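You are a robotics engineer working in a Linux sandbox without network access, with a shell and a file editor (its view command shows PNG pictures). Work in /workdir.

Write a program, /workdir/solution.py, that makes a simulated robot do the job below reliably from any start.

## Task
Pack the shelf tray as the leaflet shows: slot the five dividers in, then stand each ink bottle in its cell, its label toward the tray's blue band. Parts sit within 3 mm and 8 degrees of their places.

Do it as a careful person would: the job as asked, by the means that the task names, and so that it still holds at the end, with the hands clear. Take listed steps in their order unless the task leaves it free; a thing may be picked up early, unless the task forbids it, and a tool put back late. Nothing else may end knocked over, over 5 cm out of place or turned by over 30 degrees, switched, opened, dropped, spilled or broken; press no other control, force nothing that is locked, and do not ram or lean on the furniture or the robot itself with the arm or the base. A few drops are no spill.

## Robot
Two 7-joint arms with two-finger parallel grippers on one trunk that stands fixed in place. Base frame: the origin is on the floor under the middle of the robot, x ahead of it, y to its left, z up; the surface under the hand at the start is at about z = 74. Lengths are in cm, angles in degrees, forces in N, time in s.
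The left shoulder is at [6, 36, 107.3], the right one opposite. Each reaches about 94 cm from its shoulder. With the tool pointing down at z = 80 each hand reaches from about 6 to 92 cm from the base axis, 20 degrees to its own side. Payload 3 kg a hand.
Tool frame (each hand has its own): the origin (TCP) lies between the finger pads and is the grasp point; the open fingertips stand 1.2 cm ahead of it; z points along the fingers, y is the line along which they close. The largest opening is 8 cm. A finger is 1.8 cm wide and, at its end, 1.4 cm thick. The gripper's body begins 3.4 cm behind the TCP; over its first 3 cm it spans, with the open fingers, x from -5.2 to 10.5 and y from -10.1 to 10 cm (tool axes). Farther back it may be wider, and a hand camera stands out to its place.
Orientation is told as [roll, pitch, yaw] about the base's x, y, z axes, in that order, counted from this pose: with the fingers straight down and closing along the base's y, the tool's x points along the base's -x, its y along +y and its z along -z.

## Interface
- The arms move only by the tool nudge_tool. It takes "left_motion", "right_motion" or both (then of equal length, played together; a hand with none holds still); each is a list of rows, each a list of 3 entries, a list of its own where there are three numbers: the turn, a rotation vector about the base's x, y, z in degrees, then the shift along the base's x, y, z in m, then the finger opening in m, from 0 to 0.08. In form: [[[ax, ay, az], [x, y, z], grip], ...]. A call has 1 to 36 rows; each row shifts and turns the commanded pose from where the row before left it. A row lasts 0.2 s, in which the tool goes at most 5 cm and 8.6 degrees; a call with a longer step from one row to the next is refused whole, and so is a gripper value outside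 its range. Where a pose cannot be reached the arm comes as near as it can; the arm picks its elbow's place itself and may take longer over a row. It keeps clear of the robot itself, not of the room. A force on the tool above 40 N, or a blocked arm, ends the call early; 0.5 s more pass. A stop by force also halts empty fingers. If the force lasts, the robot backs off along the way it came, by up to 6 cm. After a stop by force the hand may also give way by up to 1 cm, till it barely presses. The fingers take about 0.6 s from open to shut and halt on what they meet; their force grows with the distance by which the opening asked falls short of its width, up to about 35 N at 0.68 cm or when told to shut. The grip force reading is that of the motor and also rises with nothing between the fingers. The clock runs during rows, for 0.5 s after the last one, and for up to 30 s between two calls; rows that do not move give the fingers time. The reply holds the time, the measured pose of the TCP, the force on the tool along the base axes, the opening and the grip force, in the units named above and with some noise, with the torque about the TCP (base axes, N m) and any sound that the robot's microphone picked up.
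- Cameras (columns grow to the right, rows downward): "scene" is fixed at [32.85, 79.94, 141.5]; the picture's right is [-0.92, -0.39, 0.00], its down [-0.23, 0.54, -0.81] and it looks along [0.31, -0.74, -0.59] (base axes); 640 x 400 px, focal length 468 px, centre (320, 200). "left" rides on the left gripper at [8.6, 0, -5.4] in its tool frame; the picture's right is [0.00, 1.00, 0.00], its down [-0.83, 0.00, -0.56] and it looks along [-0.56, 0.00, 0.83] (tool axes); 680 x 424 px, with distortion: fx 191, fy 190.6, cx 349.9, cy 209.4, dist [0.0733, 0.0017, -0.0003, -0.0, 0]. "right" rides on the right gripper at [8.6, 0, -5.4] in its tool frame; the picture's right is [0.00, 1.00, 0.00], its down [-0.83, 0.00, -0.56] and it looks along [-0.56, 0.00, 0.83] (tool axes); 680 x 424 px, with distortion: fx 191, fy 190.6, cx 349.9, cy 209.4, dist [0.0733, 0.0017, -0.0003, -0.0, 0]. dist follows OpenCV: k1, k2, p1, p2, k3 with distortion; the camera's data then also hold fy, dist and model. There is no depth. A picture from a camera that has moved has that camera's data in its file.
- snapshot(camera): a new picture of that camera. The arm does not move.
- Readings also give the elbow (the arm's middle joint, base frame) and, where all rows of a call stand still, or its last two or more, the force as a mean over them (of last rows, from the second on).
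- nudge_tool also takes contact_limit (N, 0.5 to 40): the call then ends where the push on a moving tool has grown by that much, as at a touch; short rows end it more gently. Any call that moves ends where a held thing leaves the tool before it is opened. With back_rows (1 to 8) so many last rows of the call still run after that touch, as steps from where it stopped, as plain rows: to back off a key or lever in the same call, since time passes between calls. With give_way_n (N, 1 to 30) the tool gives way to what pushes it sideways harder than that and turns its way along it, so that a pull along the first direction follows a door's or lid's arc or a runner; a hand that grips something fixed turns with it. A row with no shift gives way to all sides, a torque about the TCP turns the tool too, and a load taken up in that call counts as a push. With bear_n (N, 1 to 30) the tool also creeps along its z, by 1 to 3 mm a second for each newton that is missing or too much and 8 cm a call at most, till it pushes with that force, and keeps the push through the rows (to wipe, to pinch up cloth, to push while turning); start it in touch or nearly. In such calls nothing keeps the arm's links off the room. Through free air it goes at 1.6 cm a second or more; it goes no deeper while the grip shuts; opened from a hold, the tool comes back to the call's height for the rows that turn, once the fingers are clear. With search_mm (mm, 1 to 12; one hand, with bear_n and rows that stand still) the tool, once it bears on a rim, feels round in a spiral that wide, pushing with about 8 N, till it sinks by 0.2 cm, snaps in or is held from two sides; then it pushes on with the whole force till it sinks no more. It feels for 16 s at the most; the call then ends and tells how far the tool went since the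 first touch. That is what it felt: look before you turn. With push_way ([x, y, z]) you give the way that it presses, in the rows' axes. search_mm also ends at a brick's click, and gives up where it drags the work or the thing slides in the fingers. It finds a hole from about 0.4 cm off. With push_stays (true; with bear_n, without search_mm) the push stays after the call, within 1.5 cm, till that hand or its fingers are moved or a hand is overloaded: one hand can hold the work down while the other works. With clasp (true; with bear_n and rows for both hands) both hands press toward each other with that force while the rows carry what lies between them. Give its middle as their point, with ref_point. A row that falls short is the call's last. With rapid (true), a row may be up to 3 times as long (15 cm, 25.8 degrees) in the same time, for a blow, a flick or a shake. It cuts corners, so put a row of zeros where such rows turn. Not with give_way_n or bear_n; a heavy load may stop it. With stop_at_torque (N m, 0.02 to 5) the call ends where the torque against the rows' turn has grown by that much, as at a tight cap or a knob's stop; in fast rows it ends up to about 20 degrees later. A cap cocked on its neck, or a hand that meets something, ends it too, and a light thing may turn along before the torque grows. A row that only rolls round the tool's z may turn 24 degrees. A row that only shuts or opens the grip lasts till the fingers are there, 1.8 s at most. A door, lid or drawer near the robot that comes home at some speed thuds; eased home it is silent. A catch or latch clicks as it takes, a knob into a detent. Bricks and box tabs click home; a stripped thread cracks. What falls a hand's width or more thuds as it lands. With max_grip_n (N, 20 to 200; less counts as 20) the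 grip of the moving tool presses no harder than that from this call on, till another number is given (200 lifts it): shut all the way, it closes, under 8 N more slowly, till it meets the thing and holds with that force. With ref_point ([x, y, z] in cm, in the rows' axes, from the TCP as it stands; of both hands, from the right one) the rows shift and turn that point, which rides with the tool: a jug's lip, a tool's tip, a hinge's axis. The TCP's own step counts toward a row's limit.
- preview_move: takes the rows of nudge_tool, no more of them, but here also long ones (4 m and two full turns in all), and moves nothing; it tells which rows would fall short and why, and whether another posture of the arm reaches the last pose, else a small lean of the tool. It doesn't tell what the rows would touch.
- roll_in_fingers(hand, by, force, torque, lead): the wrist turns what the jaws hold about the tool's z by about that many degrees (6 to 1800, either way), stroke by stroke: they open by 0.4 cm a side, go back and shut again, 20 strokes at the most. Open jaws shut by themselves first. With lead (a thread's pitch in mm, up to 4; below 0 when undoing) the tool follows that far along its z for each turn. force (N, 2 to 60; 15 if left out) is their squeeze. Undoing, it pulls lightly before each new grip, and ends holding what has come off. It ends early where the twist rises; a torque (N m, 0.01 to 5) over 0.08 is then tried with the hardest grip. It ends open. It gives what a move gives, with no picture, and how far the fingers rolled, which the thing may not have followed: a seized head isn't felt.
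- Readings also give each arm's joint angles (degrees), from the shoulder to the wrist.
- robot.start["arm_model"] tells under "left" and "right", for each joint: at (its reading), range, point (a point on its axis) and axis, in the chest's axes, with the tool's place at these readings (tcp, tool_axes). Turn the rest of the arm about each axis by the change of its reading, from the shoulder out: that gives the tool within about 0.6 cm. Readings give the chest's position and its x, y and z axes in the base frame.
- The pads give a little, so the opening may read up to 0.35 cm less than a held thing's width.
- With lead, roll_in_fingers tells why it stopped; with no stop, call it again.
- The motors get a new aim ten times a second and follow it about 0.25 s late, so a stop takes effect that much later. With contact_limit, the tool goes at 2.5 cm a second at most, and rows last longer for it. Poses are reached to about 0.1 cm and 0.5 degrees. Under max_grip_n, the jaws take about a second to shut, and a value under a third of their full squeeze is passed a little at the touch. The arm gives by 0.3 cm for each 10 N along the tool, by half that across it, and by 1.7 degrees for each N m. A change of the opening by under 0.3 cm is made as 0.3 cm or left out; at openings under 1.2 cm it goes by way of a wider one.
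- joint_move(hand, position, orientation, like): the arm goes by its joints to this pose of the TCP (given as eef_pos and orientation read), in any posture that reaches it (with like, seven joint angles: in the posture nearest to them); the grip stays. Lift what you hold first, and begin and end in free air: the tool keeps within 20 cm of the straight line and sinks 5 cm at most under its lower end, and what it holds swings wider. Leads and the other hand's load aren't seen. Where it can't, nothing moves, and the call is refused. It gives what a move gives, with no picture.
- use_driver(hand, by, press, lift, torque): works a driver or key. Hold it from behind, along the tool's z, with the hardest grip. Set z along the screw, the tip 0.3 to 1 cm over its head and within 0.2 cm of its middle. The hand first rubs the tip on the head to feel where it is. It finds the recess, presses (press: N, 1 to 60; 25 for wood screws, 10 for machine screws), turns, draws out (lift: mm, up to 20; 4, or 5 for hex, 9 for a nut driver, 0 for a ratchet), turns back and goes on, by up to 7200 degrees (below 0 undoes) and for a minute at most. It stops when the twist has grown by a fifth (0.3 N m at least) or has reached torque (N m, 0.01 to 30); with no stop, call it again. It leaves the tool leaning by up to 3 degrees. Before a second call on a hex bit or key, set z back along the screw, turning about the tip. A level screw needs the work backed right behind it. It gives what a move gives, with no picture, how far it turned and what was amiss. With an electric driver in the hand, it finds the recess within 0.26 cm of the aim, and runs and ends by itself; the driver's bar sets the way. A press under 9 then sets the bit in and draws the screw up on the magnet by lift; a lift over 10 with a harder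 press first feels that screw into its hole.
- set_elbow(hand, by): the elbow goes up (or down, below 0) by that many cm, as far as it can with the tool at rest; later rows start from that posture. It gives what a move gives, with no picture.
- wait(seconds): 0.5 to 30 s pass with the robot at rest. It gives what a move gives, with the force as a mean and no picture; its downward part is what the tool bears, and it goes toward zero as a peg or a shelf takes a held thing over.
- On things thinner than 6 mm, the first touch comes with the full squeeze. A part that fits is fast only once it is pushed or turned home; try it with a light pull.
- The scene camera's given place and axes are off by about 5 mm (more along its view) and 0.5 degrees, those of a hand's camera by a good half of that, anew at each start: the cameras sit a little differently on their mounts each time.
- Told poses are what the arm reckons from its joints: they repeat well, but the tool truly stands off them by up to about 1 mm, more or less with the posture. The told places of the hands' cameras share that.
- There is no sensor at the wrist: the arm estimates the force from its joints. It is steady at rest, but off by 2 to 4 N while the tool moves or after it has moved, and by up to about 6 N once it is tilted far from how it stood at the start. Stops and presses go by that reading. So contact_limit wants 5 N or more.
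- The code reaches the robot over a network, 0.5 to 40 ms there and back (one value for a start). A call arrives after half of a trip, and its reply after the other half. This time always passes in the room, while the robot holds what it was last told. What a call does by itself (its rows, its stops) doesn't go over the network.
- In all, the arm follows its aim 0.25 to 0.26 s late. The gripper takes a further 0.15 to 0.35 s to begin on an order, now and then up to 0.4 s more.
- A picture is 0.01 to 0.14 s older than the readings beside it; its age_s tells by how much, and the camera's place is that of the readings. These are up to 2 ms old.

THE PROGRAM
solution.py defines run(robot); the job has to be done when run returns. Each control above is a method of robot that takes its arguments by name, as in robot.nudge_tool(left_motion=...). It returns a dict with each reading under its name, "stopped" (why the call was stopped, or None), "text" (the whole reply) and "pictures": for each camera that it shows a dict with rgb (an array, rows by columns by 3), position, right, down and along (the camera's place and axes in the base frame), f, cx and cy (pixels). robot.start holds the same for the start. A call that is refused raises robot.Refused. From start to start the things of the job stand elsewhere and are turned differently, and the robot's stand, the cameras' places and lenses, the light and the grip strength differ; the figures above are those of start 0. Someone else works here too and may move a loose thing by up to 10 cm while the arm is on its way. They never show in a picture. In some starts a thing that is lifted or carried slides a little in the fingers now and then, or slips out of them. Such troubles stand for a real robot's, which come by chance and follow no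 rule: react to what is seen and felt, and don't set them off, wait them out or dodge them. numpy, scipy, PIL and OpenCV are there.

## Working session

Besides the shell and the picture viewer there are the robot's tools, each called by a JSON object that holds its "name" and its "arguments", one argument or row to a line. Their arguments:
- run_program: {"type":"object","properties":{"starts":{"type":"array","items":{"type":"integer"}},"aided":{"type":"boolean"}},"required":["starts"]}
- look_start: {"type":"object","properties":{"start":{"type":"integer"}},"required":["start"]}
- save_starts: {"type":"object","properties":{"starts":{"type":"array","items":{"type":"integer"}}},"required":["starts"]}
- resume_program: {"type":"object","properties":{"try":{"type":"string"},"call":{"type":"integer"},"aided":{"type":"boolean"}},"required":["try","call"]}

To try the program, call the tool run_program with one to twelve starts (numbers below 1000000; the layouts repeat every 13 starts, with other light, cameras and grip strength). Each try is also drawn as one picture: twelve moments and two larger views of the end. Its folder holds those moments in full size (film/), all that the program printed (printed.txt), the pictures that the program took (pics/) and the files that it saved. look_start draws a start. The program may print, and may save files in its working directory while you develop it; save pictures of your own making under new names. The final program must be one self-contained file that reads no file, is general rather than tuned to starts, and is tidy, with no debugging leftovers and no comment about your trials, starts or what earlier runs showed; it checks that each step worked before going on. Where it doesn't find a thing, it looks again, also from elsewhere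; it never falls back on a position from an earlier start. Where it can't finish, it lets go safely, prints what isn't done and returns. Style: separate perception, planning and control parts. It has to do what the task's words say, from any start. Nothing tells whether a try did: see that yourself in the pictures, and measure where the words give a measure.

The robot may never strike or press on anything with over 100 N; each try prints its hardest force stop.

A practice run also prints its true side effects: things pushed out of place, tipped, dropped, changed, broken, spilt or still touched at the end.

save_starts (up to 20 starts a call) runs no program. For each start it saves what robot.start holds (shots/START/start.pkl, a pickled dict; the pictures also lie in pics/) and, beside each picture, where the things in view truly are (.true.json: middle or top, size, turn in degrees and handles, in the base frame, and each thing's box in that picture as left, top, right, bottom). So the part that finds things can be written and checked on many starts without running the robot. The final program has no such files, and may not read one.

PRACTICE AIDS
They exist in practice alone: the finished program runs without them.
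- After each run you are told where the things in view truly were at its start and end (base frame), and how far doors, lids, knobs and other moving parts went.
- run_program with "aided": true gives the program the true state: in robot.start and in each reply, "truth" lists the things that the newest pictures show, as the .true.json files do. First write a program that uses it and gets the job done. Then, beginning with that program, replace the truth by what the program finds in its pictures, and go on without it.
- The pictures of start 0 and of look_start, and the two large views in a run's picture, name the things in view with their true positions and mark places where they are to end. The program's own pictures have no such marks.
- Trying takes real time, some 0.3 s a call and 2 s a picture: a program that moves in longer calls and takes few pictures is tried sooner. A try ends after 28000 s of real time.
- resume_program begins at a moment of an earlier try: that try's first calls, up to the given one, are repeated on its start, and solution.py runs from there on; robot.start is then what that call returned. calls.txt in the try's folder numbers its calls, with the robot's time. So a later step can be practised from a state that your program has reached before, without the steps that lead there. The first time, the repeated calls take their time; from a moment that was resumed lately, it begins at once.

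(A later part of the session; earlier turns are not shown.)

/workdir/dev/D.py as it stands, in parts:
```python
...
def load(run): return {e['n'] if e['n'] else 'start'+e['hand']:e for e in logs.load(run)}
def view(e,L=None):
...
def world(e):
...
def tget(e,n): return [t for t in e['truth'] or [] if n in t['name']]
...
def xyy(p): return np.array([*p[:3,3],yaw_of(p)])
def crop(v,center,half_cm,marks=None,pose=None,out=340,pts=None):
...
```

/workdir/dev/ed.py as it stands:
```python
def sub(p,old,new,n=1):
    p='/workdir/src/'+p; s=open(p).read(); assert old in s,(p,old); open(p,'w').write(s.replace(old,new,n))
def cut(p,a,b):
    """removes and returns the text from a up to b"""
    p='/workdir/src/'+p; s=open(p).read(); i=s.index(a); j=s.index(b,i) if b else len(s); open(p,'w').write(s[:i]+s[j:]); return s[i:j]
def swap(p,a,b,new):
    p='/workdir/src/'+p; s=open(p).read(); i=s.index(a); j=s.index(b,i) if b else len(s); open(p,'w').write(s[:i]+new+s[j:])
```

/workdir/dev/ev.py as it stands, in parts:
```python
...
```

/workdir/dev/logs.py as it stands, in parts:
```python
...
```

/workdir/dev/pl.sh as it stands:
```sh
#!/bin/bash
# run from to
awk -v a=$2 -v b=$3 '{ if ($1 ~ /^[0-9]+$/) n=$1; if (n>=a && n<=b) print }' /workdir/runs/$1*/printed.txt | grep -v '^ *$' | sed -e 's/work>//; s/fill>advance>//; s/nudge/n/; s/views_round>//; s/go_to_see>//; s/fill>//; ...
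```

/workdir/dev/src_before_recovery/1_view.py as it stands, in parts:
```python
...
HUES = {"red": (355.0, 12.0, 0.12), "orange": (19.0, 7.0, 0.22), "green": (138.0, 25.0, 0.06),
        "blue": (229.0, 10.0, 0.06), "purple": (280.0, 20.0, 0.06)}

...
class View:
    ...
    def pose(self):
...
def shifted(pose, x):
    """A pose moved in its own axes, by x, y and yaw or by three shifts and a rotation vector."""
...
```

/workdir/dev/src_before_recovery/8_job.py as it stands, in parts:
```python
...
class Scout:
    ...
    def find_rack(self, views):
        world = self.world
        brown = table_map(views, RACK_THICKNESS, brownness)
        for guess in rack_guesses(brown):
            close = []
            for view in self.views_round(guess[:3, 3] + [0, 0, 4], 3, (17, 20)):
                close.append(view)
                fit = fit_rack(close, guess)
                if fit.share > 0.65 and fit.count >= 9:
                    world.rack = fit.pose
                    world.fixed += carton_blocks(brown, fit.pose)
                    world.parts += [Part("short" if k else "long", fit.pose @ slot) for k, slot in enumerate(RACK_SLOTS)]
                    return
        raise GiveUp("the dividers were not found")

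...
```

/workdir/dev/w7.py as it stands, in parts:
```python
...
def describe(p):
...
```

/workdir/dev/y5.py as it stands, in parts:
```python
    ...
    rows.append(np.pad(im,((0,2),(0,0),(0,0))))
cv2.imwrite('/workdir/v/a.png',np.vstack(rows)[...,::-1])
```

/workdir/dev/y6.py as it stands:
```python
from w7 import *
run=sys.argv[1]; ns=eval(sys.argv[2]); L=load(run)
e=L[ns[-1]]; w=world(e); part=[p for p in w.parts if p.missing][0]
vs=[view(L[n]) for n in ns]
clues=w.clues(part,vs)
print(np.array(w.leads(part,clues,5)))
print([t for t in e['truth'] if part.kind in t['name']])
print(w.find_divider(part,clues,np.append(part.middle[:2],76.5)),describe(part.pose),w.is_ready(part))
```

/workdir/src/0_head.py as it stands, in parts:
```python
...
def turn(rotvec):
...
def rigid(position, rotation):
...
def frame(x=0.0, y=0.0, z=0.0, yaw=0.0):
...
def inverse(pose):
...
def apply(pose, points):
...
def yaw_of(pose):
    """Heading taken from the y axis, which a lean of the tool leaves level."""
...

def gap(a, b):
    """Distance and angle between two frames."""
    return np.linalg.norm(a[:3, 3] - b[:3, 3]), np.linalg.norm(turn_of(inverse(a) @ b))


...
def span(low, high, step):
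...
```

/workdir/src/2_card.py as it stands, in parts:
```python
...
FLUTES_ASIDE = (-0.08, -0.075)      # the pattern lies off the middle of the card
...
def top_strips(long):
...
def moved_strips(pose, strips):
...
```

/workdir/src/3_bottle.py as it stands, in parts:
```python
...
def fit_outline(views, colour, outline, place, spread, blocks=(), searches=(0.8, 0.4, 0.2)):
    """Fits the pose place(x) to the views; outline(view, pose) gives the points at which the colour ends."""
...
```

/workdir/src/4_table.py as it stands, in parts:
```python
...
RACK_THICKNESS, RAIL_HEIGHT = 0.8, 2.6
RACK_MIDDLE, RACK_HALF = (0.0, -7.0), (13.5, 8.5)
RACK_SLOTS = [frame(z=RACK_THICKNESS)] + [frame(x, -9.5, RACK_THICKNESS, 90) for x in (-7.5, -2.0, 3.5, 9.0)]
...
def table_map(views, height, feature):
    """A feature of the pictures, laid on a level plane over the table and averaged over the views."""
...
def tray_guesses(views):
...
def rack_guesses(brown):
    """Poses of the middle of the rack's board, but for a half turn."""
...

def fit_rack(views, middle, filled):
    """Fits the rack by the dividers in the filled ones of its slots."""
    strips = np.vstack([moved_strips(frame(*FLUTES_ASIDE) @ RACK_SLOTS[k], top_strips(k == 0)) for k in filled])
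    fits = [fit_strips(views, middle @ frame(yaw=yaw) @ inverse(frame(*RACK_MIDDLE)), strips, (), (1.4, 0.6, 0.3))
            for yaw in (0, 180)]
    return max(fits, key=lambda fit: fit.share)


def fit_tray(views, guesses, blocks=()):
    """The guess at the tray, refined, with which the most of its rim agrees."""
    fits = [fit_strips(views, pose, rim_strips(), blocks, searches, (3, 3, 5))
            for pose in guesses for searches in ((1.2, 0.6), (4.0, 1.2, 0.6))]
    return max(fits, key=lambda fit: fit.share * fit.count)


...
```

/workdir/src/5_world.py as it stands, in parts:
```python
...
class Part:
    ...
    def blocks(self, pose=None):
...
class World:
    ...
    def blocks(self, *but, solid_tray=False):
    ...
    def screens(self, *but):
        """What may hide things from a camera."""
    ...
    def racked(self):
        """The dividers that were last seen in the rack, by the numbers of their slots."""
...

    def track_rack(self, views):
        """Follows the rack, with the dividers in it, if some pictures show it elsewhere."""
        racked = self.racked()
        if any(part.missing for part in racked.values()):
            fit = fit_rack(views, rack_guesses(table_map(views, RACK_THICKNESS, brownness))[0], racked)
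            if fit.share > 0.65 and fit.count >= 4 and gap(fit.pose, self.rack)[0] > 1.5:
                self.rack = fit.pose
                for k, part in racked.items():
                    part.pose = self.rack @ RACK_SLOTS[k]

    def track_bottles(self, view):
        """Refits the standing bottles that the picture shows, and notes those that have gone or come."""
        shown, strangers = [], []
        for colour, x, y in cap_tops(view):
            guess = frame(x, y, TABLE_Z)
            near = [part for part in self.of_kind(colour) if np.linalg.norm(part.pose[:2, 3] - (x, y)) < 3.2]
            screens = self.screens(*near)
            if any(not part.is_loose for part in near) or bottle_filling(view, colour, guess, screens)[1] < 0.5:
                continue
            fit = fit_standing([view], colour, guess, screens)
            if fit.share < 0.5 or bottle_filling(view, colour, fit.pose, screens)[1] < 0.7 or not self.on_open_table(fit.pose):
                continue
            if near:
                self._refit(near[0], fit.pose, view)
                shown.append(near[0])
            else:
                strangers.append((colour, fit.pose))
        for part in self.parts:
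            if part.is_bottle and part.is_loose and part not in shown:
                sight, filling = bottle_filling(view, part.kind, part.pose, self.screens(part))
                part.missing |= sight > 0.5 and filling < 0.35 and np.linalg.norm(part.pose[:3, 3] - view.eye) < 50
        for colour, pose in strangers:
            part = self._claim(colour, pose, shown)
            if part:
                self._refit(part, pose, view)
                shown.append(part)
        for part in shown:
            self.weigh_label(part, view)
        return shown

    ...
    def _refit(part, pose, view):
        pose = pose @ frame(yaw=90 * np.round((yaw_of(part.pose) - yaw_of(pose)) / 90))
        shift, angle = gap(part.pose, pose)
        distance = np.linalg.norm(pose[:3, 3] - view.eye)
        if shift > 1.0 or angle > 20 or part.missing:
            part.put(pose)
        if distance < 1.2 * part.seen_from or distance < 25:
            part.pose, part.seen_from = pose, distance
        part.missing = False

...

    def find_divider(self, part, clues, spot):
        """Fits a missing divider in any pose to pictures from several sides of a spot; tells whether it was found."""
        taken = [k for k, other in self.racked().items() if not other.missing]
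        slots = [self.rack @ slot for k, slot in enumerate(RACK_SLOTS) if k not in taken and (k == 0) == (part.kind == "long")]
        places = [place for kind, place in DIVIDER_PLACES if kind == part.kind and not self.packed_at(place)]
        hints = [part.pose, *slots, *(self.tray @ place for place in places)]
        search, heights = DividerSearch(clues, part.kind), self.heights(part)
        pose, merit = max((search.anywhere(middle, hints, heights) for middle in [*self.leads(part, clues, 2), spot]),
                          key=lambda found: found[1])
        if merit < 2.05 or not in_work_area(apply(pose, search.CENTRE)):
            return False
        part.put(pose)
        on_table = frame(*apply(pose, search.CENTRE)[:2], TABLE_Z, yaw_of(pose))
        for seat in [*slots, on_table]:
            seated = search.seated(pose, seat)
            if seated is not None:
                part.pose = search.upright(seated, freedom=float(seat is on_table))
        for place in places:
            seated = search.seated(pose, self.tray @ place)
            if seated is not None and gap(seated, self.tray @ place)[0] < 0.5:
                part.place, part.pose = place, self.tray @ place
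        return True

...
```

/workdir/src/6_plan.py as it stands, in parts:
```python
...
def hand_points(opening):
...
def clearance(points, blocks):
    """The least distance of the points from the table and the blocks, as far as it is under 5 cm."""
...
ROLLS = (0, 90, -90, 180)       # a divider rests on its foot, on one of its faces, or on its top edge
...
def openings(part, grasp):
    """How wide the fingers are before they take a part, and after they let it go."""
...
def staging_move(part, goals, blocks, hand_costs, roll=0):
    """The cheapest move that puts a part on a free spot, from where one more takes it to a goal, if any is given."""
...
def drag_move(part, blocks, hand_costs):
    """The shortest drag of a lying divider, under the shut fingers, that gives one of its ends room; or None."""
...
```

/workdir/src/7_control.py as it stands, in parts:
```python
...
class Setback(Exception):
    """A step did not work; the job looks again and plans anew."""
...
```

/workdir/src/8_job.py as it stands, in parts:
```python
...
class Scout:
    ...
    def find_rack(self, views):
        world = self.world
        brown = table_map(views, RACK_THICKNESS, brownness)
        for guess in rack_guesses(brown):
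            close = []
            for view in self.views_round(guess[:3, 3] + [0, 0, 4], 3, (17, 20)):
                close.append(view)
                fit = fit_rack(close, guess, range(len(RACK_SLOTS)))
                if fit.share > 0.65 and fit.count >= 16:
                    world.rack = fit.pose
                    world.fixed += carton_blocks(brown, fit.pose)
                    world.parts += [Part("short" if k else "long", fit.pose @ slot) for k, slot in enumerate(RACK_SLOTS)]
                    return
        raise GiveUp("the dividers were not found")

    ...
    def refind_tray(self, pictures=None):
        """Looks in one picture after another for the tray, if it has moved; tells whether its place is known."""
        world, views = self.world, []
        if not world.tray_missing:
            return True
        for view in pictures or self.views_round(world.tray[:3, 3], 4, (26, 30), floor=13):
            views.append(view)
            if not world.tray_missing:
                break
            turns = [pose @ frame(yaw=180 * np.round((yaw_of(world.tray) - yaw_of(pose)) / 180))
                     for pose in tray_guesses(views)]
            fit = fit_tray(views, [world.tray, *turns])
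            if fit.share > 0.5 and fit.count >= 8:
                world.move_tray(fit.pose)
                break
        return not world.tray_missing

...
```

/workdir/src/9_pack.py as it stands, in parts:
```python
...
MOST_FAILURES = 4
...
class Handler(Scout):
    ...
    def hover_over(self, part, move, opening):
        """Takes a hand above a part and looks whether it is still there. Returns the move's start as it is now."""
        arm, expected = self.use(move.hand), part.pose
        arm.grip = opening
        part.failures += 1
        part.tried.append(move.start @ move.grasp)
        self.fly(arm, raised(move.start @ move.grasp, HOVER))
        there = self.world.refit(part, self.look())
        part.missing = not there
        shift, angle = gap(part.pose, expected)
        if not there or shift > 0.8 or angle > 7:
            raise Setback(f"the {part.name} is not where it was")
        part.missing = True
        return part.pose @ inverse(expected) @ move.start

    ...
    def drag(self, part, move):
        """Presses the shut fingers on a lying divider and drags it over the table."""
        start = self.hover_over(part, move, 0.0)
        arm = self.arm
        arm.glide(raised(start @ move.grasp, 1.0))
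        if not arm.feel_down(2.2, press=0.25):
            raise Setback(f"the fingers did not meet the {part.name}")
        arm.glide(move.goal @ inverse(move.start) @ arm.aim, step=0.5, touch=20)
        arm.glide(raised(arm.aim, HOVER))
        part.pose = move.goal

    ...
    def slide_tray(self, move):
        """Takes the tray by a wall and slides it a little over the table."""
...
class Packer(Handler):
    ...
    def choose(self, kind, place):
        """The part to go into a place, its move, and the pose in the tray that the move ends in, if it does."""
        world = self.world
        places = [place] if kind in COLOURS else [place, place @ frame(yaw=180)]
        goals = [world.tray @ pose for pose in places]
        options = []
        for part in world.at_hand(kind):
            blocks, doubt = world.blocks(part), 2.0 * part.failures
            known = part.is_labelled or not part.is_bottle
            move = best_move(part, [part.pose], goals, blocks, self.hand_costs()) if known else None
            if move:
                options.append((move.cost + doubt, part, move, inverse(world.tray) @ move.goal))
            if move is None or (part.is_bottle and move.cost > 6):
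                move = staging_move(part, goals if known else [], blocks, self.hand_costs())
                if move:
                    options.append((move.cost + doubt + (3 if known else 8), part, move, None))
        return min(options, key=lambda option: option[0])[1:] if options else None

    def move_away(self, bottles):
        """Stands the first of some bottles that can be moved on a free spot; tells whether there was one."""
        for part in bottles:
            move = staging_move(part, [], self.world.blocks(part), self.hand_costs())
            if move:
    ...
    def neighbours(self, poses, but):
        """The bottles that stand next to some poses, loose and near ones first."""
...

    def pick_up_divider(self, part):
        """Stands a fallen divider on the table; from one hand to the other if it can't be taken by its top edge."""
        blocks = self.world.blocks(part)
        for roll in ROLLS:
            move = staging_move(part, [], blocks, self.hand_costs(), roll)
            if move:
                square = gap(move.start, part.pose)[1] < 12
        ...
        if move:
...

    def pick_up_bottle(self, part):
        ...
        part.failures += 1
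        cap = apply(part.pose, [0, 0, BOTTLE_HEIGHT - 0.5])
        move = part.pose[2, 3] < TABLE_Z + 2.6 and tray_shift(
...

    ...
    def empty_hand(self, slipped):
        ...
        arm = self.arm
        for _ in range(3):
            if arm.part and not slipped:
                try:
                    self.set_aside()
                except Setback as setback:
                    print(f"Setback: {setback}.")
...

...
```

```bash
cd /workdir; dev/pl.sh 015_start3 128 206 | grep -v snap | grep -v 'search_round' | grep -v inspect | sed 's/pick_up_divider/pud/; s/ j\[[^]]*\]//' | cut -c1-130 | head -50; python dev/ev.py 015_start3 128 250;  dev/pl.sh 015_start5 105 140 | grep -v snap | grep -v 'search_round' | grep -v inspect | sed 's/pick_up_divider/pud/; s/ j\[[^]]*\]//' | cut -c1-130 | head -50; python dev/ev.py 015_start5 105 250; dev/pl.sh 015_start3 128 206 | grep snap | awk '{printf "%s ",$1}'; echo;  dev/pl.sh 015_start5 105 140 | grep snap | awk '{printf "%s ",$1}'
```

```text
 128  276.4 n l take>hover_over>fly n9 p[65.64,39.59,86.38] o[0.0,-0.2,-27.3] F[1.4,-1.3,-1.5] g3.04 
 130  277.9 n l take n4 p[65.74,39.78,80.77] o[-0.1,0.1,-26.8] F[2.2,0.3,0.1] g3.04 
 131  279.8 n l take n7 p[65.74,39.78,78.41] o[-0.1,0.0,-26.9] F[1.0,0.6,0.4] g3.04 
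 132  280.9 n l take n1 p[65.74,39.77,78.4] o[-0.1,0.1,-26.9] F[0.8,0.6,0.6] g0.22 
DROP short divider at row 6 of 25
 134  285.6 n l pack>carry n1 p[62.04,28.49,83.25] o[-0.1,0.1,-27.2] F[0.8,-0.6,-1.6] g0.0 
Setback: the short divider slipped out of the fingers.
 135  286.7 n l empty_hand>let_go n1 p[62.04,28.49,83.25] o[-0.1,0.0,-27.2] F[0.8,-0.6,-1.6] g1.98 
 136  288.2 n l empty_hand>let_go n5 p[62.1,28.53,91.27] o[-0.1,0.0,-27.1] F[0.0,-0.4,-0.8] g1.98 
 148  324.5 n l pud>drag>hover_over>fly n23 p[64.64,31.0,85.61] o[-0.1,-0.1,62.6] F[1.4,0.3,-1.6] g0.0 
 150  326.2 n l pud>drag n5 p[64.63,30.97,78.58] o[-0.1,-0.1,62.6] F[0.9,0.2,-0.4] g0.0 
 151  328.6 n l pud>drag n14 p[64.65,30.94,77.46] o[0.0,-0.1,62.6] F[1.1,-0.4,0.4] g0.0 row 10 (left hand): the force on the tool 
 152  329.3 n l pud>drag n1 p[64.66,30.94,77.44] o[-0.1,-0.1,62.6] F[-1.2,-0.4,6.0] g0.0 
 153  332.8 n l pud>drag n15 p[59.29,33.72,77.14] o[-0.1,-0.1,62.6] F[1.8,-0.6,0.5] g0.0 
 154  334.3 n l pud>drag n5 p[59.26,33.69,85.11] o[-0.1,0.0,62.6] F[1.0,-1.8,0.2] g0.0 
 163  369.5 n l pud>take>hover_over>fly n16 p[58.89,34.34,84.17] o[-11.4,-1.0,60.6] F[0.2,-0.4,1.0] g4.61 
 165  371.0 n l pud>take n4 p[58.84,34.37,78.57] o[-11.4,-1.0,60.6] F[2.2,-0.7,0.3] g4.61 
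 166  374.8 n l pud>take n18 p[58.88,34.43,75.97] o[-11.4,-1.0,60.6] F[0.9,0.5,0.8] g4.61 row 16 (left hand): the force on the too
 167  375.5 n l pud>take n1 p[58.86,34.43,75.97] o[-11.4,-1.1,60.6] F[3.1,1.2,3.1] g4.58 
 168  377.1 n l pud>take n1 p[58.83,34.3,76.28] o[-11.8,-1.2,60.4] F[-0.1,0.3,10.4] g0.0 
Setback: the fingers did not get the short divider.
 169  379.0 n l empty_hand>let_go n1 p[58.79,34.29,76.33] o[-11.6,-1.2,60.5] F[1.4,0.7,-0.6] g1.5 
 170  380.5 n l empty_hand>let_go n5 p[58.83,34.33,83.91] o[-11.7,-1.2,60.5] F[1.7,1.9,-0.4] g1.5 
 190  444.2 n l locate>look_everywhere>sweep>fly n21 p[47.01,16.01,98.06] o[-0.1,10.1,-15.1] F[1.7,0.6,0.1] g1.5 
 192  446.7 n l locate>look_everywhere>sweep>fly n9 p[75.05,7.99,98.02] o[-0.1,0.0,-45.0] F[2.1,-0.5,-0.4] g1.5 
 194  449.2 n l locate>look_everywhere>sweep>fly n9 p[69.98,36.03,97.01] o[0.1,0.1,0.1] F[1.5,-0.8,-0.2] g1.5 
 196  451.3 n l locate>look_everywhere>sweep>use>fly n7 p[59.98,55.0,101.07] o[-0.1,0.0,0.0] F[2.1,-0.5,-1.2] g1.5 
 197  453.7 n r locate>look_everywhere>sweep>fly n9 p[45.01,-27.97,97.94] o[-0.2,9.9,-0.2] F[-1.2,-0.9,0.4] g1.95 
 199  456.2 n r locate>look_everywhere>sweep>fly n9 p[70.05,-46.0,97.95] o[0.0,0.0,39.9] F[-2.1,-1.1,0.1] g1.95 
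 201  458.6 n r locate>look_everywhere>sweep>fly n9 p[75.04,-19.92,97.98] o[-0.2,0.0,-10.1] F[-0.4,-1.2,-1.3] g1.95 
 203  461.0 n r locate>look_everywhere>sweep>fly n9 p[58.02,2.04,97.98] o[-0.2,0.1,-40.0] F[-0.1,-0.5,-0.3] g1.95 
Setback: the short divider was not found.
134 nudg pack>carry short divider [64.7, 30.9, 75.7] -27.0
153 nudg pick_up_divider>drag short divider [63.1, 31.7, 74.9] -29.0
153 nudg pick_up_divider>drag short divider [64.1, 34.6, 76.6] -29.0
153 nudg pick_up_divider>drag divider holder [70.7, 41.2, 75.1] -119.0
168 nudg pick_up_divider>take short divider [63.9, 31.3, 75.0] -30.0
168 nudg pick_up_divider>take short divider [64.9, 34.3, 76.6] -28.0
168 nudg pick_up_divider>take divider holder [71.5, 41.0, 75.1] -118.0
215 nudg pack>carry short divider [75.1, 2.5, 81.6] 1.0
218 nudg pack>lower short divider [75.3, 2.4, 77.8] 1.0
219 nudg pack>lower shelf tray [75.2, 5.0, 76.0] -89.0
219 nudg pack>lower long divider [75.1, 5.0, 76.2] -89.0
219 nudg pack>lower short divider [75.1, 12.5, 76.2] 1.0
219 nudg pack>lower short divider [75.1, 7.5, 76.2] 1.0
219 nudg pack>lower short divider [75.1, 2.5, 76.2] 1.0
 105  244.9 n l take>hover_over>fly n12 p[73.91,40.61,86.39] o[0.0,-9.9,-10.2] F[2.7,-0.7,0.6] g3.04 
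 107  246.5 n l take n4 p[74.01,40.64,80.8] o[0.0,-9.9,-9.7] F[2.0,-0.8,-0.4] g3.04 
 108  248.4 n l take n7 p[74.04,40.7,78.41] o[0.0,-9.9,-9.7] F[1.4,-0.5,0.0] g3.04 
 109  249.5 n l take n1 p[74.04,40.68,78.41] o[0.0,-9.9,-9.8] F[1.3,-1.0,0.1] g0.22 
DROP short divider at row 3 of 24
 111  254.1 n l pack>carry n1 p[74.07,36.94,86.73] o[0.1,-10.0,-9.7] F[2.7,-0.8,-0.7] g0.0 
Setback: the short divider slipped out of the fingers.
 112  255.3 n l empty_hand>let_go n1 p[74.07,36.95,86.73] o[0.1,-10.0,-9.7] F[2.7,-0.8,-0.8] g2.01 
 113  256.8 n l empty_hand>let_go n5 p[74.04,36.94,94.75] o[0.1,-10.0,-9.7] F[1.0,-0.2,-0.2] g2.01 
Setback: the fingers can't get at the short divider.
Setback: the fingers can't get at the short divider.
Setback: the fingers can't get at the short divider.
111 nudg pack>carry short divider [75.7, 38.3, 75.9] -10.0
148 nudg pack>carry short divider [77.6, -0.2, 81.6] -86.0
151 nudg pack>lower short divider [77.6, -0.1, 76.3] -86.0
161 nudg pack>carry short divider [72.6, -0.4, 81.5] -85.0
164 nudg pack>lower short divider [72.7, -0.5, 76.2] -85.0
129 133 138 140 143 145 147 149 156 158 160 162 164 172 174 176 178 180 182 184 186 189 191 193 195 198 200 202 204 206 
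106 110 115 118 121 124 126 128 130 132 135 137 139 
```

```bash
cd /workdir/dev; cat > y7.py <<'E'
from D import *
ims=[]
for run,ns,c,half in eval(sys.argv[1]):
    L=load(run)
    for n in ns:
        im=crop(view(L[n]),c,half).copy(); cv2.putText(im,str(n),(5,20),0,0.7,(255,255,0),2); ims.append(im)
while len(ims)%4: ims.append(np.zeros_like(ims[0]))
cv2.imwrite('/workdir/v/a.png',np.vstack([np.hstack(ims[i:i+4]) for i in range(0,len(ims),4)])[...,::-1])
E
python y7.py "[('015_start3',[140,143,145,147],[64.5,31,75],10),('015_start3',[174,176,178,180],[64.5,31,75],10),('015_start5',[118,121,124,126],[75.7,38.3,75.9],10)]"
```

```text
(no output)
```

View /workdir/v/a.png

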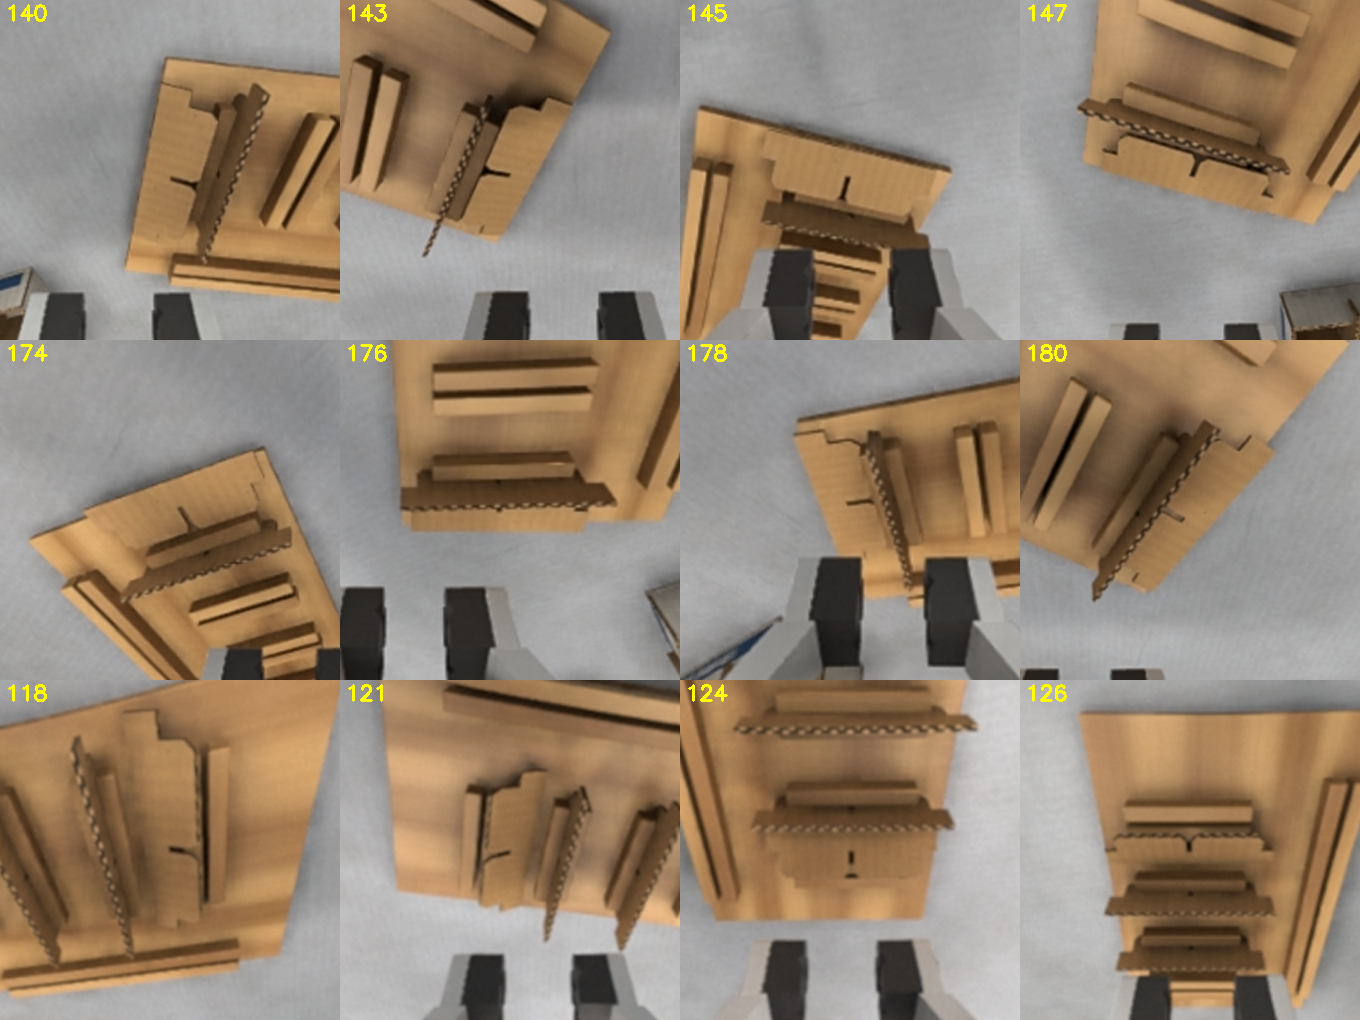

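```bash
cd /workdir/dev; python - <<'E'
from ed import *
sub('1_view.py','''"purple": (280.0, 20.0, 0.06)}''','''"purple": (280.0, 20.0, 0.06), "brown": (33.0, 10.0, 0.2)}''')
sub('4_table.py','''def fit_tray(views''','''def board_outline(view, rack):
    """Where the rack's board ends in a picture: points, their tangents and outward ways."""
    eye, rows = apply(inverse(rack @ frame(*RACK_MIDDLE)), view.eye), []
    for out in (frame(yaw=yaw)[:3, 0] for yaw in range(0, 360, 90)):
        tangent = np.cross([0, 0, 1], out)
        reach, length = np.abs(out[:2]) @ RACK_HALF, np.abs(tangent[:2]) @ RACK_HALF
        middle = reach * out + [*RACK_MIDDLE, RACK_THICKNESS * (eye @ out < reach)]
        rows += [(middle + along * tangent, tangent, out) for along in span(1 - length, length - 1, 2)]
    return np.array(rows).transpose(1, 0, 2)


def fit_board(views, rack, blocks):
    """Fits the rack near a pose by the outline of its board."""
    return fit_outline(views, "brown", board_outline, lambda x: shifted(rack, x), (2, 2, 8), blocks, (2.0, 1.0, 0.4, 0.2))


def fit_tray(views''')
E
cat > y8.py <<'E'
from D import *
for run,ns in [('015_start3',[140,143,145,147]),('015_start3',[174,176,178,180]),('015_start5',[118,121,124,126]),('014_start1',[116,118,120,122,123,124]),('014_start1',[113]),('014_start1',[126]),('015_start3',[129]),('015_start3',[214,207,208,209,210]),('014_start0',[51,53,56,58])]:
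    L=load(run); ns=[n for n in ns if L[n]['kind']=='snap']; vs=[view(L[n]) for n in ns]; w=world(L[ns[-1]])
    t=[t for k in range(ns[-1],0,-1) for t in tget(L[k],'holder')][0]
    for x in ((0,0,0),(1.5,-1,4),(-2,1,-5),(3,2,0)):
        f=fit_board(vs,shifted(w.rack,x),w.screens())
        print(run,ns,x,'was',xyy(w.rack@frame(*RACK_MIDDLE)),'fit',xyy(f.pose@frame(*RACK_MIDDLE)),round(f.share,2),f.count,t['centre'],t['yaw'])
E
python y8.py
```

```text
015_start3 [140, 143, 145, 147] (0, 0, 0) was [  71.41   40.49   74.   -117.19] fit [  71.36   40.75   74.   -117.07] 0.73 130 [71.4, 40.8, 75.1] -117.0
015_start3 [140, 143, 145, 147] (1.5, -1, 4) was [  71.41   40.49   74.   -117.19] fit [  71.36   40.75   74.   -117.08] 0.74 130 [71.4, 40.8, 75.1] -117.0
015_start3 [140, 143, 145, 147] (-2, 1, -5) was [  71.41   40.49   74.   -117.19] fit [  71.36   40.75   74.   -117.08] 0.73 130 [71.4, 40.8, 75.1] -117.0
015_start3 [140, 143, 145, 147] (3, 2, 0) was [  71.41   40.49   74.   -117.19] fit [  71.43   39.68   74.   -120.44] 0.15 132 [71.4, 40.8, 75.1] -117.0
015_start3 [174, 176, 178, 180] (0, 0, 0) was [  71.41   40.49   74.   -117.19] fit [  71.48   41.03   74.   -117.89] 0.61 130 [71.5, 41.0, 75.1] -118.0
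015_start3 [174, 176, 178, 180] (1.5, -1, 4) was [  71.41   40.49   74.   -117.19] fit [  71.19   40.47   74.   -117.9 ] 0.52 132 [71.5, 41.0, 75.1] -118.0
015_start3 [174, 176, 178, 180] (-2, 1, -5) was [  71.41   40.49   74.   -117.19] fit [  72.17   40.97   74.   -121.31] 0.21 128 [71.5, 41.0, 75.1] -118.0
015_start3 [174, 176, 178, 180] (3, 2, 0) was [  71.41   40.49   74.   -117.19] fit [  71.89   39.7    74.   -122.82] 0.21 132 [71.5, 41.0, 75.1] -118.0Traceback (most recent call last):
  File "/workdir/dev/y8.py", line 4, in <module>
    t=[t for k in range(ns[-1],0,-1) for t in tget(L[k],'holder')][0]
      ~~~~~~~~~~~~~~~~~~~~~~~~~~~~~~~~~~~~~~~~~~~~~~~~~~~~~~~~~~~~^^^
IndexError: list index out of range
```

```bash
cd /workdir/dev; python - <<'E'
from ed import *
swap('5_world.py','    def track_rack(self, views):','    def track_bottles','''    def track_rack(self, views):
        """Follows the rack, with the dividers in it, if some pictures show it."""
        middle = rack_guesses(table_map(views, RACK_THICKNESS, brownness))[0]
        guesses = [self.rack, turned_like(middle, self.rack) @ inverse(frame(*RACK_MIDDLE))]
        fit = max((fit_board(views, guess, self.screens()) for guess in guesses), key=lambda fit: fit.share * fit.count)
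        if fit.share > 0.55 and fit.count >= 50:
            for k, part in self.racked().items():
                part.pose = fit.pose @ inverse(self.rack) @ part.pose
            self.rack = fit.pose

''')
sub('5_world.py','for k, part in self.racked().items():\n                part.pose = fit','for part in self.racked().values():\n                part.pose = fit')
sub('0_head.py','def gap(a, b):','''def turned_like(pose, other, period=180):
    """A pose turned by whole periods so that it heads most nearly like another."""
    return pose @ frame(yaw=period * np.round((yaw_of(other) - yaw_of(pose)) / period))


def gap(a, b):''')
sub('5_world.py','pose = pose @ frame(yaw=90 * np.round((yaw_of(part.pose) - yaw_of(pose)) / 90))','pose = turned_like(pose, part.pose, 90)')
sub('8_job.py','''            turns = [pose @ frame(yaw=180 * np.round((yaw_of(world.tray) - yaw_of(pose)) / 180))
                     for pose in tray_guesses(views)]
            fit = fit_tray(views, [world.tray, *turns])
''','''            fit = fit_tray(views, [world.tray] + [turned_like(pose, world.tray) for pose in tray_guesses(views)])
''')
sub('4_table.py','''def fit_rack(views, middle, filled):
    """Fits the rack by the dividers in the filled ones of its slots."""
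    strips = np.vstack([moved_strips(frame(*FLUTES_ASIDE) @ RACK_SLOTS[k], top_strips(k == 0)) for k in filled])''','''def fit_rack(views, middle):
    """Fits the full rack by the dividers in its slots."""
    strips = np.vstack([moved_strips(frame(*FLUTES_ASIDE) @ slot, top_strips(k == 0)) for k, slot in enumerate(RACK_SLOTS)])''')
sub('8_job.py','fit_rack(close, guess, range(len(RACK_SLOTS)))','fit_rack(close, guess)')
sub('5_world.py','if merit < 2.05 or not','if merit < 2.05 - 0.4 * doubts or not')
sub('5_world.py','''    def find_divider(self, part, clues, spot):
        """Fits a missing divider in any pose to pictures from several sides of a spot; tells whether it was found."""''','''    def find_divider(self, part, clues, spot, doubts=0):
        """Fits a missing divider in any pose to pictures from several sides of a spot; tells whether it was found.

        The more doubts are allowed, the poorer a fit will do."""''')
E
cat > y8.py <<'E'
from D import *
for run,ns in [('015_start3',[140,143,145,147]),('015_start3',[174,176,178,180]),('015_start5',[118,121,124,126]),('014_start1',[116,118,120,122,123,124]),('014_start0',[51,53,56,58]),('014_start2',[51,54,56,58]),('014_start2',[101,103,105,110])]:
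    L=load(run); ns=[n for n in ns if L[n]['kind']=='snap']; vs=[view(L[n]) for n in ns]; w=world(L[ns[-1]])
    t=([t for k in range(ns[-1],0,-1) for t in tget(L[k],'holder')]+[dict(centre=0,yaw=0)])[0]; r0=w.rack
    for x in ((0,0,0),(1.5,-1,4),(-2,1,-5),(6,5,20)):
        w.rack=shifted(r0,x); w.track_rack(vs); f=fit_board(vs,w.rack,w.screens())
        print(run,ns,x,'was',xyy(r0@frame(*RACK_MIDDLE)),'fit',xyy(w.rack@frame(*RACK_MIDDLE)),round(f.share,2),f.count,t['centre'],t['yaw'])
E
python y8.py; sed -i 's/^clues=w.clues(part,vs)/w.track_rack(vs); clues=w.clues(part,vs)/' y2.py y6.py; sed -i 's/stray_places(clues,\([0-9]\))/w.leads(part,clues,\1)/g' y2.py; python y2.py 015_start3 "[174,176,178,180]"; python y2.py 015_start3 "[158,160,162,156]"
```

```text
015_start3 [140, 143, 145, 147] (0, 0, 0) was [  71.41   40.49   74.   -117.19] fit [  71.36   40.75   74.   -117.07] 0.73 131 [71.4, 40.8, 75.1] -117.0
015_start3 [140, 143, 145, 147] (1.5, -1, 4) was [  71.41   40.49   74.   -117.19] fit [  71.36   40.76   74.   -117.09] 0.73 131 [71.4, 40.8, 75.1] -117.0
015_start3 [140, 143, 145, 147] (-2, 1, -5) was [  71.41   40.49   74.   -117.19] fit [  71.36   40.75   74.   -117.09] 0.73 131 [71.4, 40.8, 75.1] -117.0
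015_start3 [140, 143, 145, 147] (6, 5, 20) was [  71.41   40.49   74.   -117.19] fit [  71.36   40.75   74.   -117.09] 0.73 131 [71.4, 40.8, 75.1] -117.0
015_start3 [174, 176, 178, 180] (0, 0, 0) was [  71.41   40.49   74.   -117.19] fit [  71.48   41.03   74.   -117.89] 0.61 130 [71.5, 41.0, 75.1] -118.0
015_start3 [174, 176, 178, 180] (1.5, -1, 4) was [  71.41   40.49   74.   -117.19] fit [  71.49   41.04   74.   -117.9 ] 0.6 130 [71.5, 41.0, 75.1] -118.0
015_start3 [174, 176, 178, 180] (-2, 1, -5) was [  71.41   40.49   74.   -117.19] fit [  71.49   41.04   74.   -117.9 ] 0.6 130 [71.5, 41.0, 75.1] -118.0
015_start3 [174, 176, 178, 180] (6, 5, 20) was [  71.41   40.49   74.   -117.19] fit [  71.49   41.04   74.   -117.9 ] 0.6 130 [71.5, 41.0, 75.1] -118.0
015_start5 [118, 121, 124, 126] (0, 0, 0) was [  77.24   32.39   74.   -100.18] fit [ 77.14  32.48  74.   -99.82] 0.8 154 0 0
015_start5 [118, 121, 124, 126] (1.5, -1, 4) was [  77.24   32.39   74.   -100.18] fit [ 77.14  32.48  74.   -99.81] 0.8 154 0 0
015_start5 [118, 121, 124, 126] (-2, 1, -5) was [  77.24   32.39   74.   -100.18] fit [ 77.14  32.48  74.   -99.81] 0.8 154 0 0
015_start5 [118, 121, 124, 126] (6, 5, 20) was [  77.24   32.39   74.   -100.18] fit [ 77.14  32.48  74.   -99.81] 0.8 154 0 0
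014_start1 [122, 124] (0, 0, 0) was [  66.13   29.39   74.   -113.32] fit [  66.04   30.89   74.   -112.37] 0.75 57 0 0
014_start1 [122, 124] (1.5, -1, 4) was [  66.13   29.39   74.   -113.32] fit [  66.05   30.88   74.   -112.31] 0.75 57 0 0
014_start1 [122, 124] (-2, 1, -5) was [  66.13   29.39   74.   -113.32] fit [  66.06   30.88   74.   -112.33] 0.75 57 0 0
014_start1 [122, 124] (6, 5, 20) was [  66.13   29.39   74.   -113.32] fit [  66.05   30.88   74.   -112.31] 0.75 57 0 0
014_start0 [51, 53, 56, 58] (0, 0, 0) was [ 72.25  34.76  74.   -72.41] fit [ 72.25  34.76  74.   -72.41] 0.67 33 0 0
014_start0 [51, 53, 56, 58] (1.5, -1, 4) was [ 72.25  34.76  74.   -72.41] fit [ 71.91  32.57  74.   -68.41] 0.67 33 0 0
014_start0 [51, 53, 56, 58] (-2, 1, -5) was [ 72.25  34.76  74.   -72.41] fit [ 72.44  37.56  74.   -77.41] 0.47 38 0 0
014_start0 [51, 53, 56, 58] (6, 5, 20) was [ 72.25  34.76  74.   -72.41] fit [ 79.95  28.39  74.   -52.41] 0.21 24 0 0
014_start2 [51, 54, 56, 58] (0, 0, 0) was [ 61.34  35.64  74.   -60.92] fit [ 61.26  35.62  74.   -60.83] 0.61 66 0 0
014_start2 [51, 54, 56, 58] (1.5, -1, 4) was [ 61.34  35.64  74.   -60.92] fit [ 61.26  35.62  74.   -60.83] 0.64 66 0 0
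014_start2 [51, 54, 56, 58] (-2, 1, -5) was [ 61.34  35.64  74.   -60.92] fit [ 61.26  35.62  74.   -60.83] 0.61 66 0 0
014_start2 [51, 54, 56, 58] (6, 5, 20) was [ 61.34  35.64  74.   -60.92] fit [ 61.26  35.62  74.   -60.83] 0.61 66 0 0
014_start2 [101, 103, 105, 110] (0, 0, 0) was [ 61.34  35.64  74.   -60.92] fit [ 61.34  35.64  74.   -60.92] 0.0 0 [61.3, 35.6, 75.1] -61.0
014_start2 [101, 103, 105, 110] (1.5, -1, 4) was [ 61.34  35.64  74.   -60.92] fit [ 61.45  33.42  74.   -56.92] 0.0 1 [61.3, 35.6, 75.1] -61.0
014_start2 [101, 103, 105, 110] (-2, 1, -5) was [ 61.34  35.64  74.   -60.92] fit [ 60.97  38.42  74.   -65.92] 0.0 0 [61.3, 35.6, 75.1] -61.0
014_start2 [101, 103, 105, 110] (6, 5, 20) was [ 61.34  35.64  74.   -60.92] fit [ 70.16  30.94  74.   -40.92] 0.0 12 [61.3, 35.6, 75.1] -61.0
[] [62.53 36.72 75.26]
[{'name': 'short divider', 'centre': [75.4, 12.3, 76.2], 'size': [11.4, 0.3, 3.6], 'yaw': 1.0, 'tilt': 0, 'foot_top_z': [74.4, 78.0]}, {'name': 'short divider', 'centre': [75.5, 7.4, 76.2], 'size': [11.4, 0.3, 3.6], 'yaw': 1.0, 'tilt': 0, 'foot_top_z': [74.4, 78.0]}, {'name': 'short divider', 'centre': [63.9, 31.3, 74.9], 'size': [11.4, 0.3, 3.6], 'yaw': -30.0, 'tilt': 90, 'foot_top_z': [74.8, 75.1]}, {'name': 'short divider', 'centre': [64.9, 34.3, 76.6], 'size': [11.4, 0.3, 3.6], 'yaw': -28.0, 'tilt': 0, 'foot_top_z': [74.8, 78.4]}]
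[61.  37.6 76.5] [63.88 31.57 75.26] yaw 154.1 tilt 96 pitch -6 2.1511429910919393
[] [60.07 35.21 76.36]
[{'name': 'short divider', 'centre': [75.4, 12.3, 76.2], 'size': [11.4, 0.3, 3.6], 'yaw': 1.0, 'tilt': 0, 'foot_top_z': [74.4, 78.0]}, {'name': 'short divider', 'centre': [75.5, 7.4, 76.2], 'size': [11.4, 0.3, 3.6], 'yaw': 1.0, 'tilt': 0, 'foot_top_z': [74.4, 78.0]}, {'name': 'short divider', 'centre': [63.1, 31.7, 74.9], 'size': [11.4, 0.3, 3.6], 'yaw': -29.0, 'tilt': 90, 'foot_top_z': [74.8, 75.1]}, {'name': 'short divider', 'centre': [64.1, 34.6, 76.6], 'size': [11.4, 0.3, 3.6], 'yaw': -29.0, 'tilt': 0, 'foot_top_z': [74.8, 78.4]}]
[59.32 33.74 76.5 ] [62.98 31.81 74.99] yaw 151.0 tilt 95 pitch 0 2.4365972203711426
```

```bash
cd /workdir/dev; python - <<'E'
from ed import *
sub('5_world.py','''    def find_divider(self, part, clues, spot, doubts=0):
        """Fits a missing divider in any pose to pictures from several sides of a spot; tells whether it was found.

        The more doubts are allowed, the poorer a fit will do."""''','''    def find_divider(self, part, clues, spot):
        """Fits a missing divider in any pose to pictures from several sides of a spot; tells whether it was found.

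        After failures a poorer fit will do, as a card that lies on the rack hardly stands out from it."""''')
sub('5_world.py','0.4 * doubts','0.3 * min(part.failures, 2)')
sub('9_pack.py','''        part.failures += 1
        if not self.move_away(self.neighbours([frame(*part.middle)], [])):
            raise Setback(f"the fingers can't get at the {part.name}")
''','''        self.clear_round(part, part.middle)
''')
sub('9_pack.py','''        part.failures += 1
        cap = apply(''','''        cap = apply(''')
sub('9_pack.py','''        if move:
            self.slide_tray(move)
        elif not self.move_away(self.neighbours([frame(*cap)], [part])):
            raise Setback(f"the fingers can't get at the {part.name}")
''','''        if move:
            part.failures += 1
            return self.slide_tray(move)
        self.clear_round(part, cap)

    def clear_round(self, part, spot):
        """Moves a bottle away from the spot at which a fallen part is to be taken; else leaves that part for later."""
        part.failures += 1
        if not self.move_away(self.neighbours([frame(*spot)], [part])):
            part.failures = MOST_FAILURES
            raise Setback(f"the fingers can't get at the {part.name}")
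''')
sub('9_pack.py','''        for _ in range(3):
            for kind, place in places:
''','''        for _ in range(3):
            for part in self.world.parts:
                part.failures = 0
            for kind, place in places:
''')
sub('9_pack.py','press=0.25','press=0.18')
E
cat > y9.py <<'E'
from w7 import *
def plan(w,part):
    b=w.blocks(part)
    for roll in ROLLS:
        move=staging_move(part,[],b,{'left':0,'right':0.6},roll)
        if move: 
            return print('roll',roll,move.hand,'x',move.grasp[0,3].round(1),f'cost {move.cost:.1f} righted {gap(move.start,part.pose)[1]:.0f}',f'room {clearance(apply(move.start@move.grasp,hand_points(openings(part,move.grasp)[0])),b):.2f}')
    m=drag_move(part,b,{'left':0,'right':0.6}); print('DRAG',m and (m.hand,apply(inverse(w.rack),apply(m.goal,[0,0,1.8])),m.cost),'rack',apply(inverse(w.rack),part.middle))
if __name__=='__main__':
  for run,n in (('015_start5',135),('015_start3',149)):
    L=load(run); w=world(L[n]); part=[p for p in w.parts if not p.is_bottle and not p.is_upright][0]
    print(describe(part.pose)); plan(w,part)
    w.parts=[p for p in w.parts if p is part or p.is_bottle]; plan(w,part)
  part.pose=w.rack@rigid([12.35-0.3,-9.5,0.95],frame(yaw=90)[:3,:3]@turn([90,0,0]))@frame(z=-1.8); print(describe(part.pose)); plan(w,part)
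E
python y9.py
```

```text
Traceback (most recent call last):
  File "/workdir/dev/y9.py", line 11, in <module>
    L=load(run); w=world(L[n]); part=[p for p in w.parts if not p.is_bottle and not p.is_upright][0]
                                     ~~~~~~~~~~~~~~~~~~~~~~~~~~~~~~~~~~~~~~~~~~~~~~~~~~~~~~~~~~~~^^^
IndexError: list index out of range
```

```bash
cd /workdir/dev; python - <<'E'
from w7 import *
L=load('015_start5')
for n in (126,128,132,135):
    w=world(L[n]); print(n,L[n]['tag'])
    for p in w.parts:
        if not p.is_bottle: print('  ',p.kind,describe(p.pose),p.missing,p.place is not None,p.failures)
E
python y2.py 015_start5 "[118,121,124,126]";  python y2.py 015_start5 "[128,130,132]"; ./pl.sh 015_start5 113 136 | cut -c1-120
```

```text
126 locate>search_round>look
   long [75.09 -0.41 76.2 ] yaw -175.7 tilt 0 pitch 0 False True 0
   short [76.24 36.57 75.8 ] yaw -9.7 tilt 0 pitch 0 True False 1
   short [75.13 34.8  76.6 ] yaw -10.2 tilt 0 pitch 0 False False 0
   short [74.16 29.38 76.6 ] yaw -10.2 tilt 0 pitch 0 False False 0
   short [82.57  0.15 76.2 ] yaw -85.7 tilt 0 pitch 0 False True 0
128 locate>search_round>look
   long [75.09 -0.41 76.2 ] yaw -175.7 tilt 0 pitch 0 False True 0
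   short [76.24 36.57 75.8 ] yaw -9.7 tilt 0 pitch 0 True False 1
   short [75.13 34.8  76.6 ] yaw -10.2 tilt 0 pitch 0 False False 0
   short [74.16 29.38 76.6 ] yaw -10.2 tilt 0 pitch 0 False False 0
   short [82.57  0.15 76.2 ] yaw -85.7 tilt 0 pitch 0 False True 0
132 locate>search_round>look
   long [75.09 -0.41 76.2 ] yaw -175.7 tilt 0 pitch 0 False True 0
   short [76.24 36.57 75.8 ] yaw -9.7 tilt 0 pitch 0 True False 1
   short [75.13 34.8  76.6 ] yaw -10.2 tilt 0 pitch 0 False False 0
   short [74.16 29.38 76.6 ] yaw -10.2 tilt 0 pitch 0 False False 0
   short [82.57  0.15 76.2 ] yaw -85.7 tilt 0 pitch 0 False True 0
135 locate>search_round>look
   long [75.09 -0.41 76.2 ] yaw -175.7 tilt 0 pitch 0 False True 0
   short [76.24 36.57 75.8 ] yaw -9.7 tilt 0 pitch 0 True False 1
   short [75.13 34.8  76.6 ] yaw -10.2 tilt 0 pitch 0 False False 0
   short [74.16 29.38 76.6 ] yaw -10.2 tilt 0 pitch 0 False False 0
   short [82.57  0.15 76.2 ] yaw -85.7 tilt 0 pitch 0 False True 0
[array([78. , 38. , 76.3])] [76.24 36.57 74.  ]
[{'name': 'short divider', 'centre': [75.7, 38.3, 75.9], 'size': [11.4, 0.3, 3.6], 'yaw': -10.0, 'tilt': 122, 'foot_top_z': [74.8, 77.0]}, {'name': 'short divider', 'centre': [75.1, 34.9, 76.6], 'size': [11.4, 0.3, 3.6], 'yaw': -10.0, 'tilt': 0, 'foot_top_z': [74.8, 78.4]}, {'name': 'short divider', 'centre': [74.1, 29.4, 76.6], 'size': [11.4, 0.3, 3.6], 'yaw': -10.0, 'tilt': 0, 'foot_top_z': [74.8, 78.4]}, {'name': 'short divider', 'centre': [82.6, 0.1, 76.2], 'size': [11.4, 0.3, 3.6], 'yaw': -86.0, 'tilt': 0, 'foot_top_z': [74.4, 78.0]}]
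[78.  38.  76.3] [75.67 38.4  75.91] yaw -9.5 tilt 123 pitch 1 1.9895897136789227
[76.24 36.57 76.5 ] [75.68 38.37 75.89] yaw -9.7 tilt 123 pitch 1 1.9879859325343474
[] [76.24 36.57 74.  ]
[{'name': 'short divider', 'centre': [75.7, 38.3, 75.9], 'size': [11.4, 0.3, 3.6], 'yaw': -10.0, 'tilt': 122, 'foot_top_z': [74.8, 77.0]}, {'name': 'short divider', 'centre': [75.1, 34.9, 76.6], 'size': [11.4, 0.3, 3.6], 'yaw': -10.0, 'tilt': 0, 'foot_top_z': [74.8, 78.4]}, {'name': 'short divider', 'centre': [74.1, 29.4, 76.6], 'size': [11.4, 0.3, 3.6], 'yaw': -10.0, 'tilt': 0, 'foot_top_z': [74.8, 78.4]}, {'name': 'short divider', 'centre': [82.6, 0.1, 76.2], 'size': [11.4, 0.3, 3.6], 'yaw': -86.0, 'tilt': 0, 'foot_top_z': [74.4, 78.0]}]
[76.24 36.57 76.5 ] [75.66 38.25 75.75] yaw -9.7 tilt 125 pitch 1 2.745966291075764
 113  256.8 n l empty_hand>let_go n5 p[74.04,36.94,94.75] o[0.1,-10.0,-9.7] F[1.0,-0.2,-0.2] g2.01 j[-24,28,26] 
 115  258.8 snap l look
 116  261.2 n l locate>search_round>fly n7 p[75.53,36.92,93.63] o[0.0,-20.1,-20.0] F[2.5,-0.6,0.4] g2.01 j[-31,31,31] 
 117  262.2 set_e l locate>search_round>fly n0 p[75.49,36.84,93.56] o[-0.1,-20.1,-20.0] F[2.9,-0.7,-0.4] g2.01 j[-24,29,
 118  262.2 snap l locate>search_round>look
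 119  267.7 n l locate>search_round>fly n23 p[79.93,36.56,89.34] o[-0.1,-0.2,179.8] F[2.3,-1.0,-0.3] g2.01 j[-30,55,44] 
 120  269.1 set_e l locate>search_round>fly n0 p[79.95,36.52,89.37] o[0.0,-0.2,179.9] F[2.5,-0.9,-0.1] g2.01 j[-14,47,19
 121  269.1 snap l locate>search_round>look
 122  277.1 n l locate>search_round>fly n36 p[75.43,32.69,89.3] o[-0.1,0.2,79.7] F[2.7,-0.1,-0.5] g2.01 j[26,41,-29] 
 123  278.2 set_e l locate>search_round>fly n0 p[75.44,32.69,89.39] o[-0.1,0.2,79.7] F[1.3,0.3,-0.1] g2.01 j[19,39,-20] 
 124  278.2 snap l locate>search_round>look
 125  284.1 n l locate>search_round>fly n25 p[76.77,40.06,89.37] o[-0.1,0.3,-100.0] F[2.7,-1.2,0.1] g2.01 j[-14,40,13] 
 126  284.1 snap l locate>search_round>look
 127  298.4 n l locate>search_round>fly n3 p[78.64,41.74,89.11] o[0.2,-0.4,-99.9] F[1.9,-0.8,0.1] g2.01 j[-14,44,13] 
 128  298.4 snap l locate>search_round>look
 129  303.9 n l locate>search_round>fly n23 p[76.18,34.79,89.08] o[0.0,-0.2,59.8] F[3.3,1.3,-0.2] g2.01 j[14,40,-16] 
 130  303.9 snap l locate>search_round>look
 131  307.4 n l locate>search_round>fly n13 p[74.56,39.3,89.04] o[0.0,0.0,-20.0] F[2.0,-1.3,-1.3] g2.01 j[-2,36,-1] 
 132  307.4 snap l locate>search_round>look
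 133  313.1 n l locate>search_round>fly n23 p[81.76,38.07,89.05] o[0.0,-0.2,-179.9] F[2.2,-1.1,0.5] g2.01 j[-19,53,27] 
 134  314.2 set_e l locate>search_round>fly n0 p[81.84,38.06,89.07] o[0.0,-0.2,-180.0] F[1.6,-1.7,0.3] g2.01 j[-12,52,16
 135  314.2 snap l locate>search_round>look
Setback: the fingers can't get at the short divider.
```

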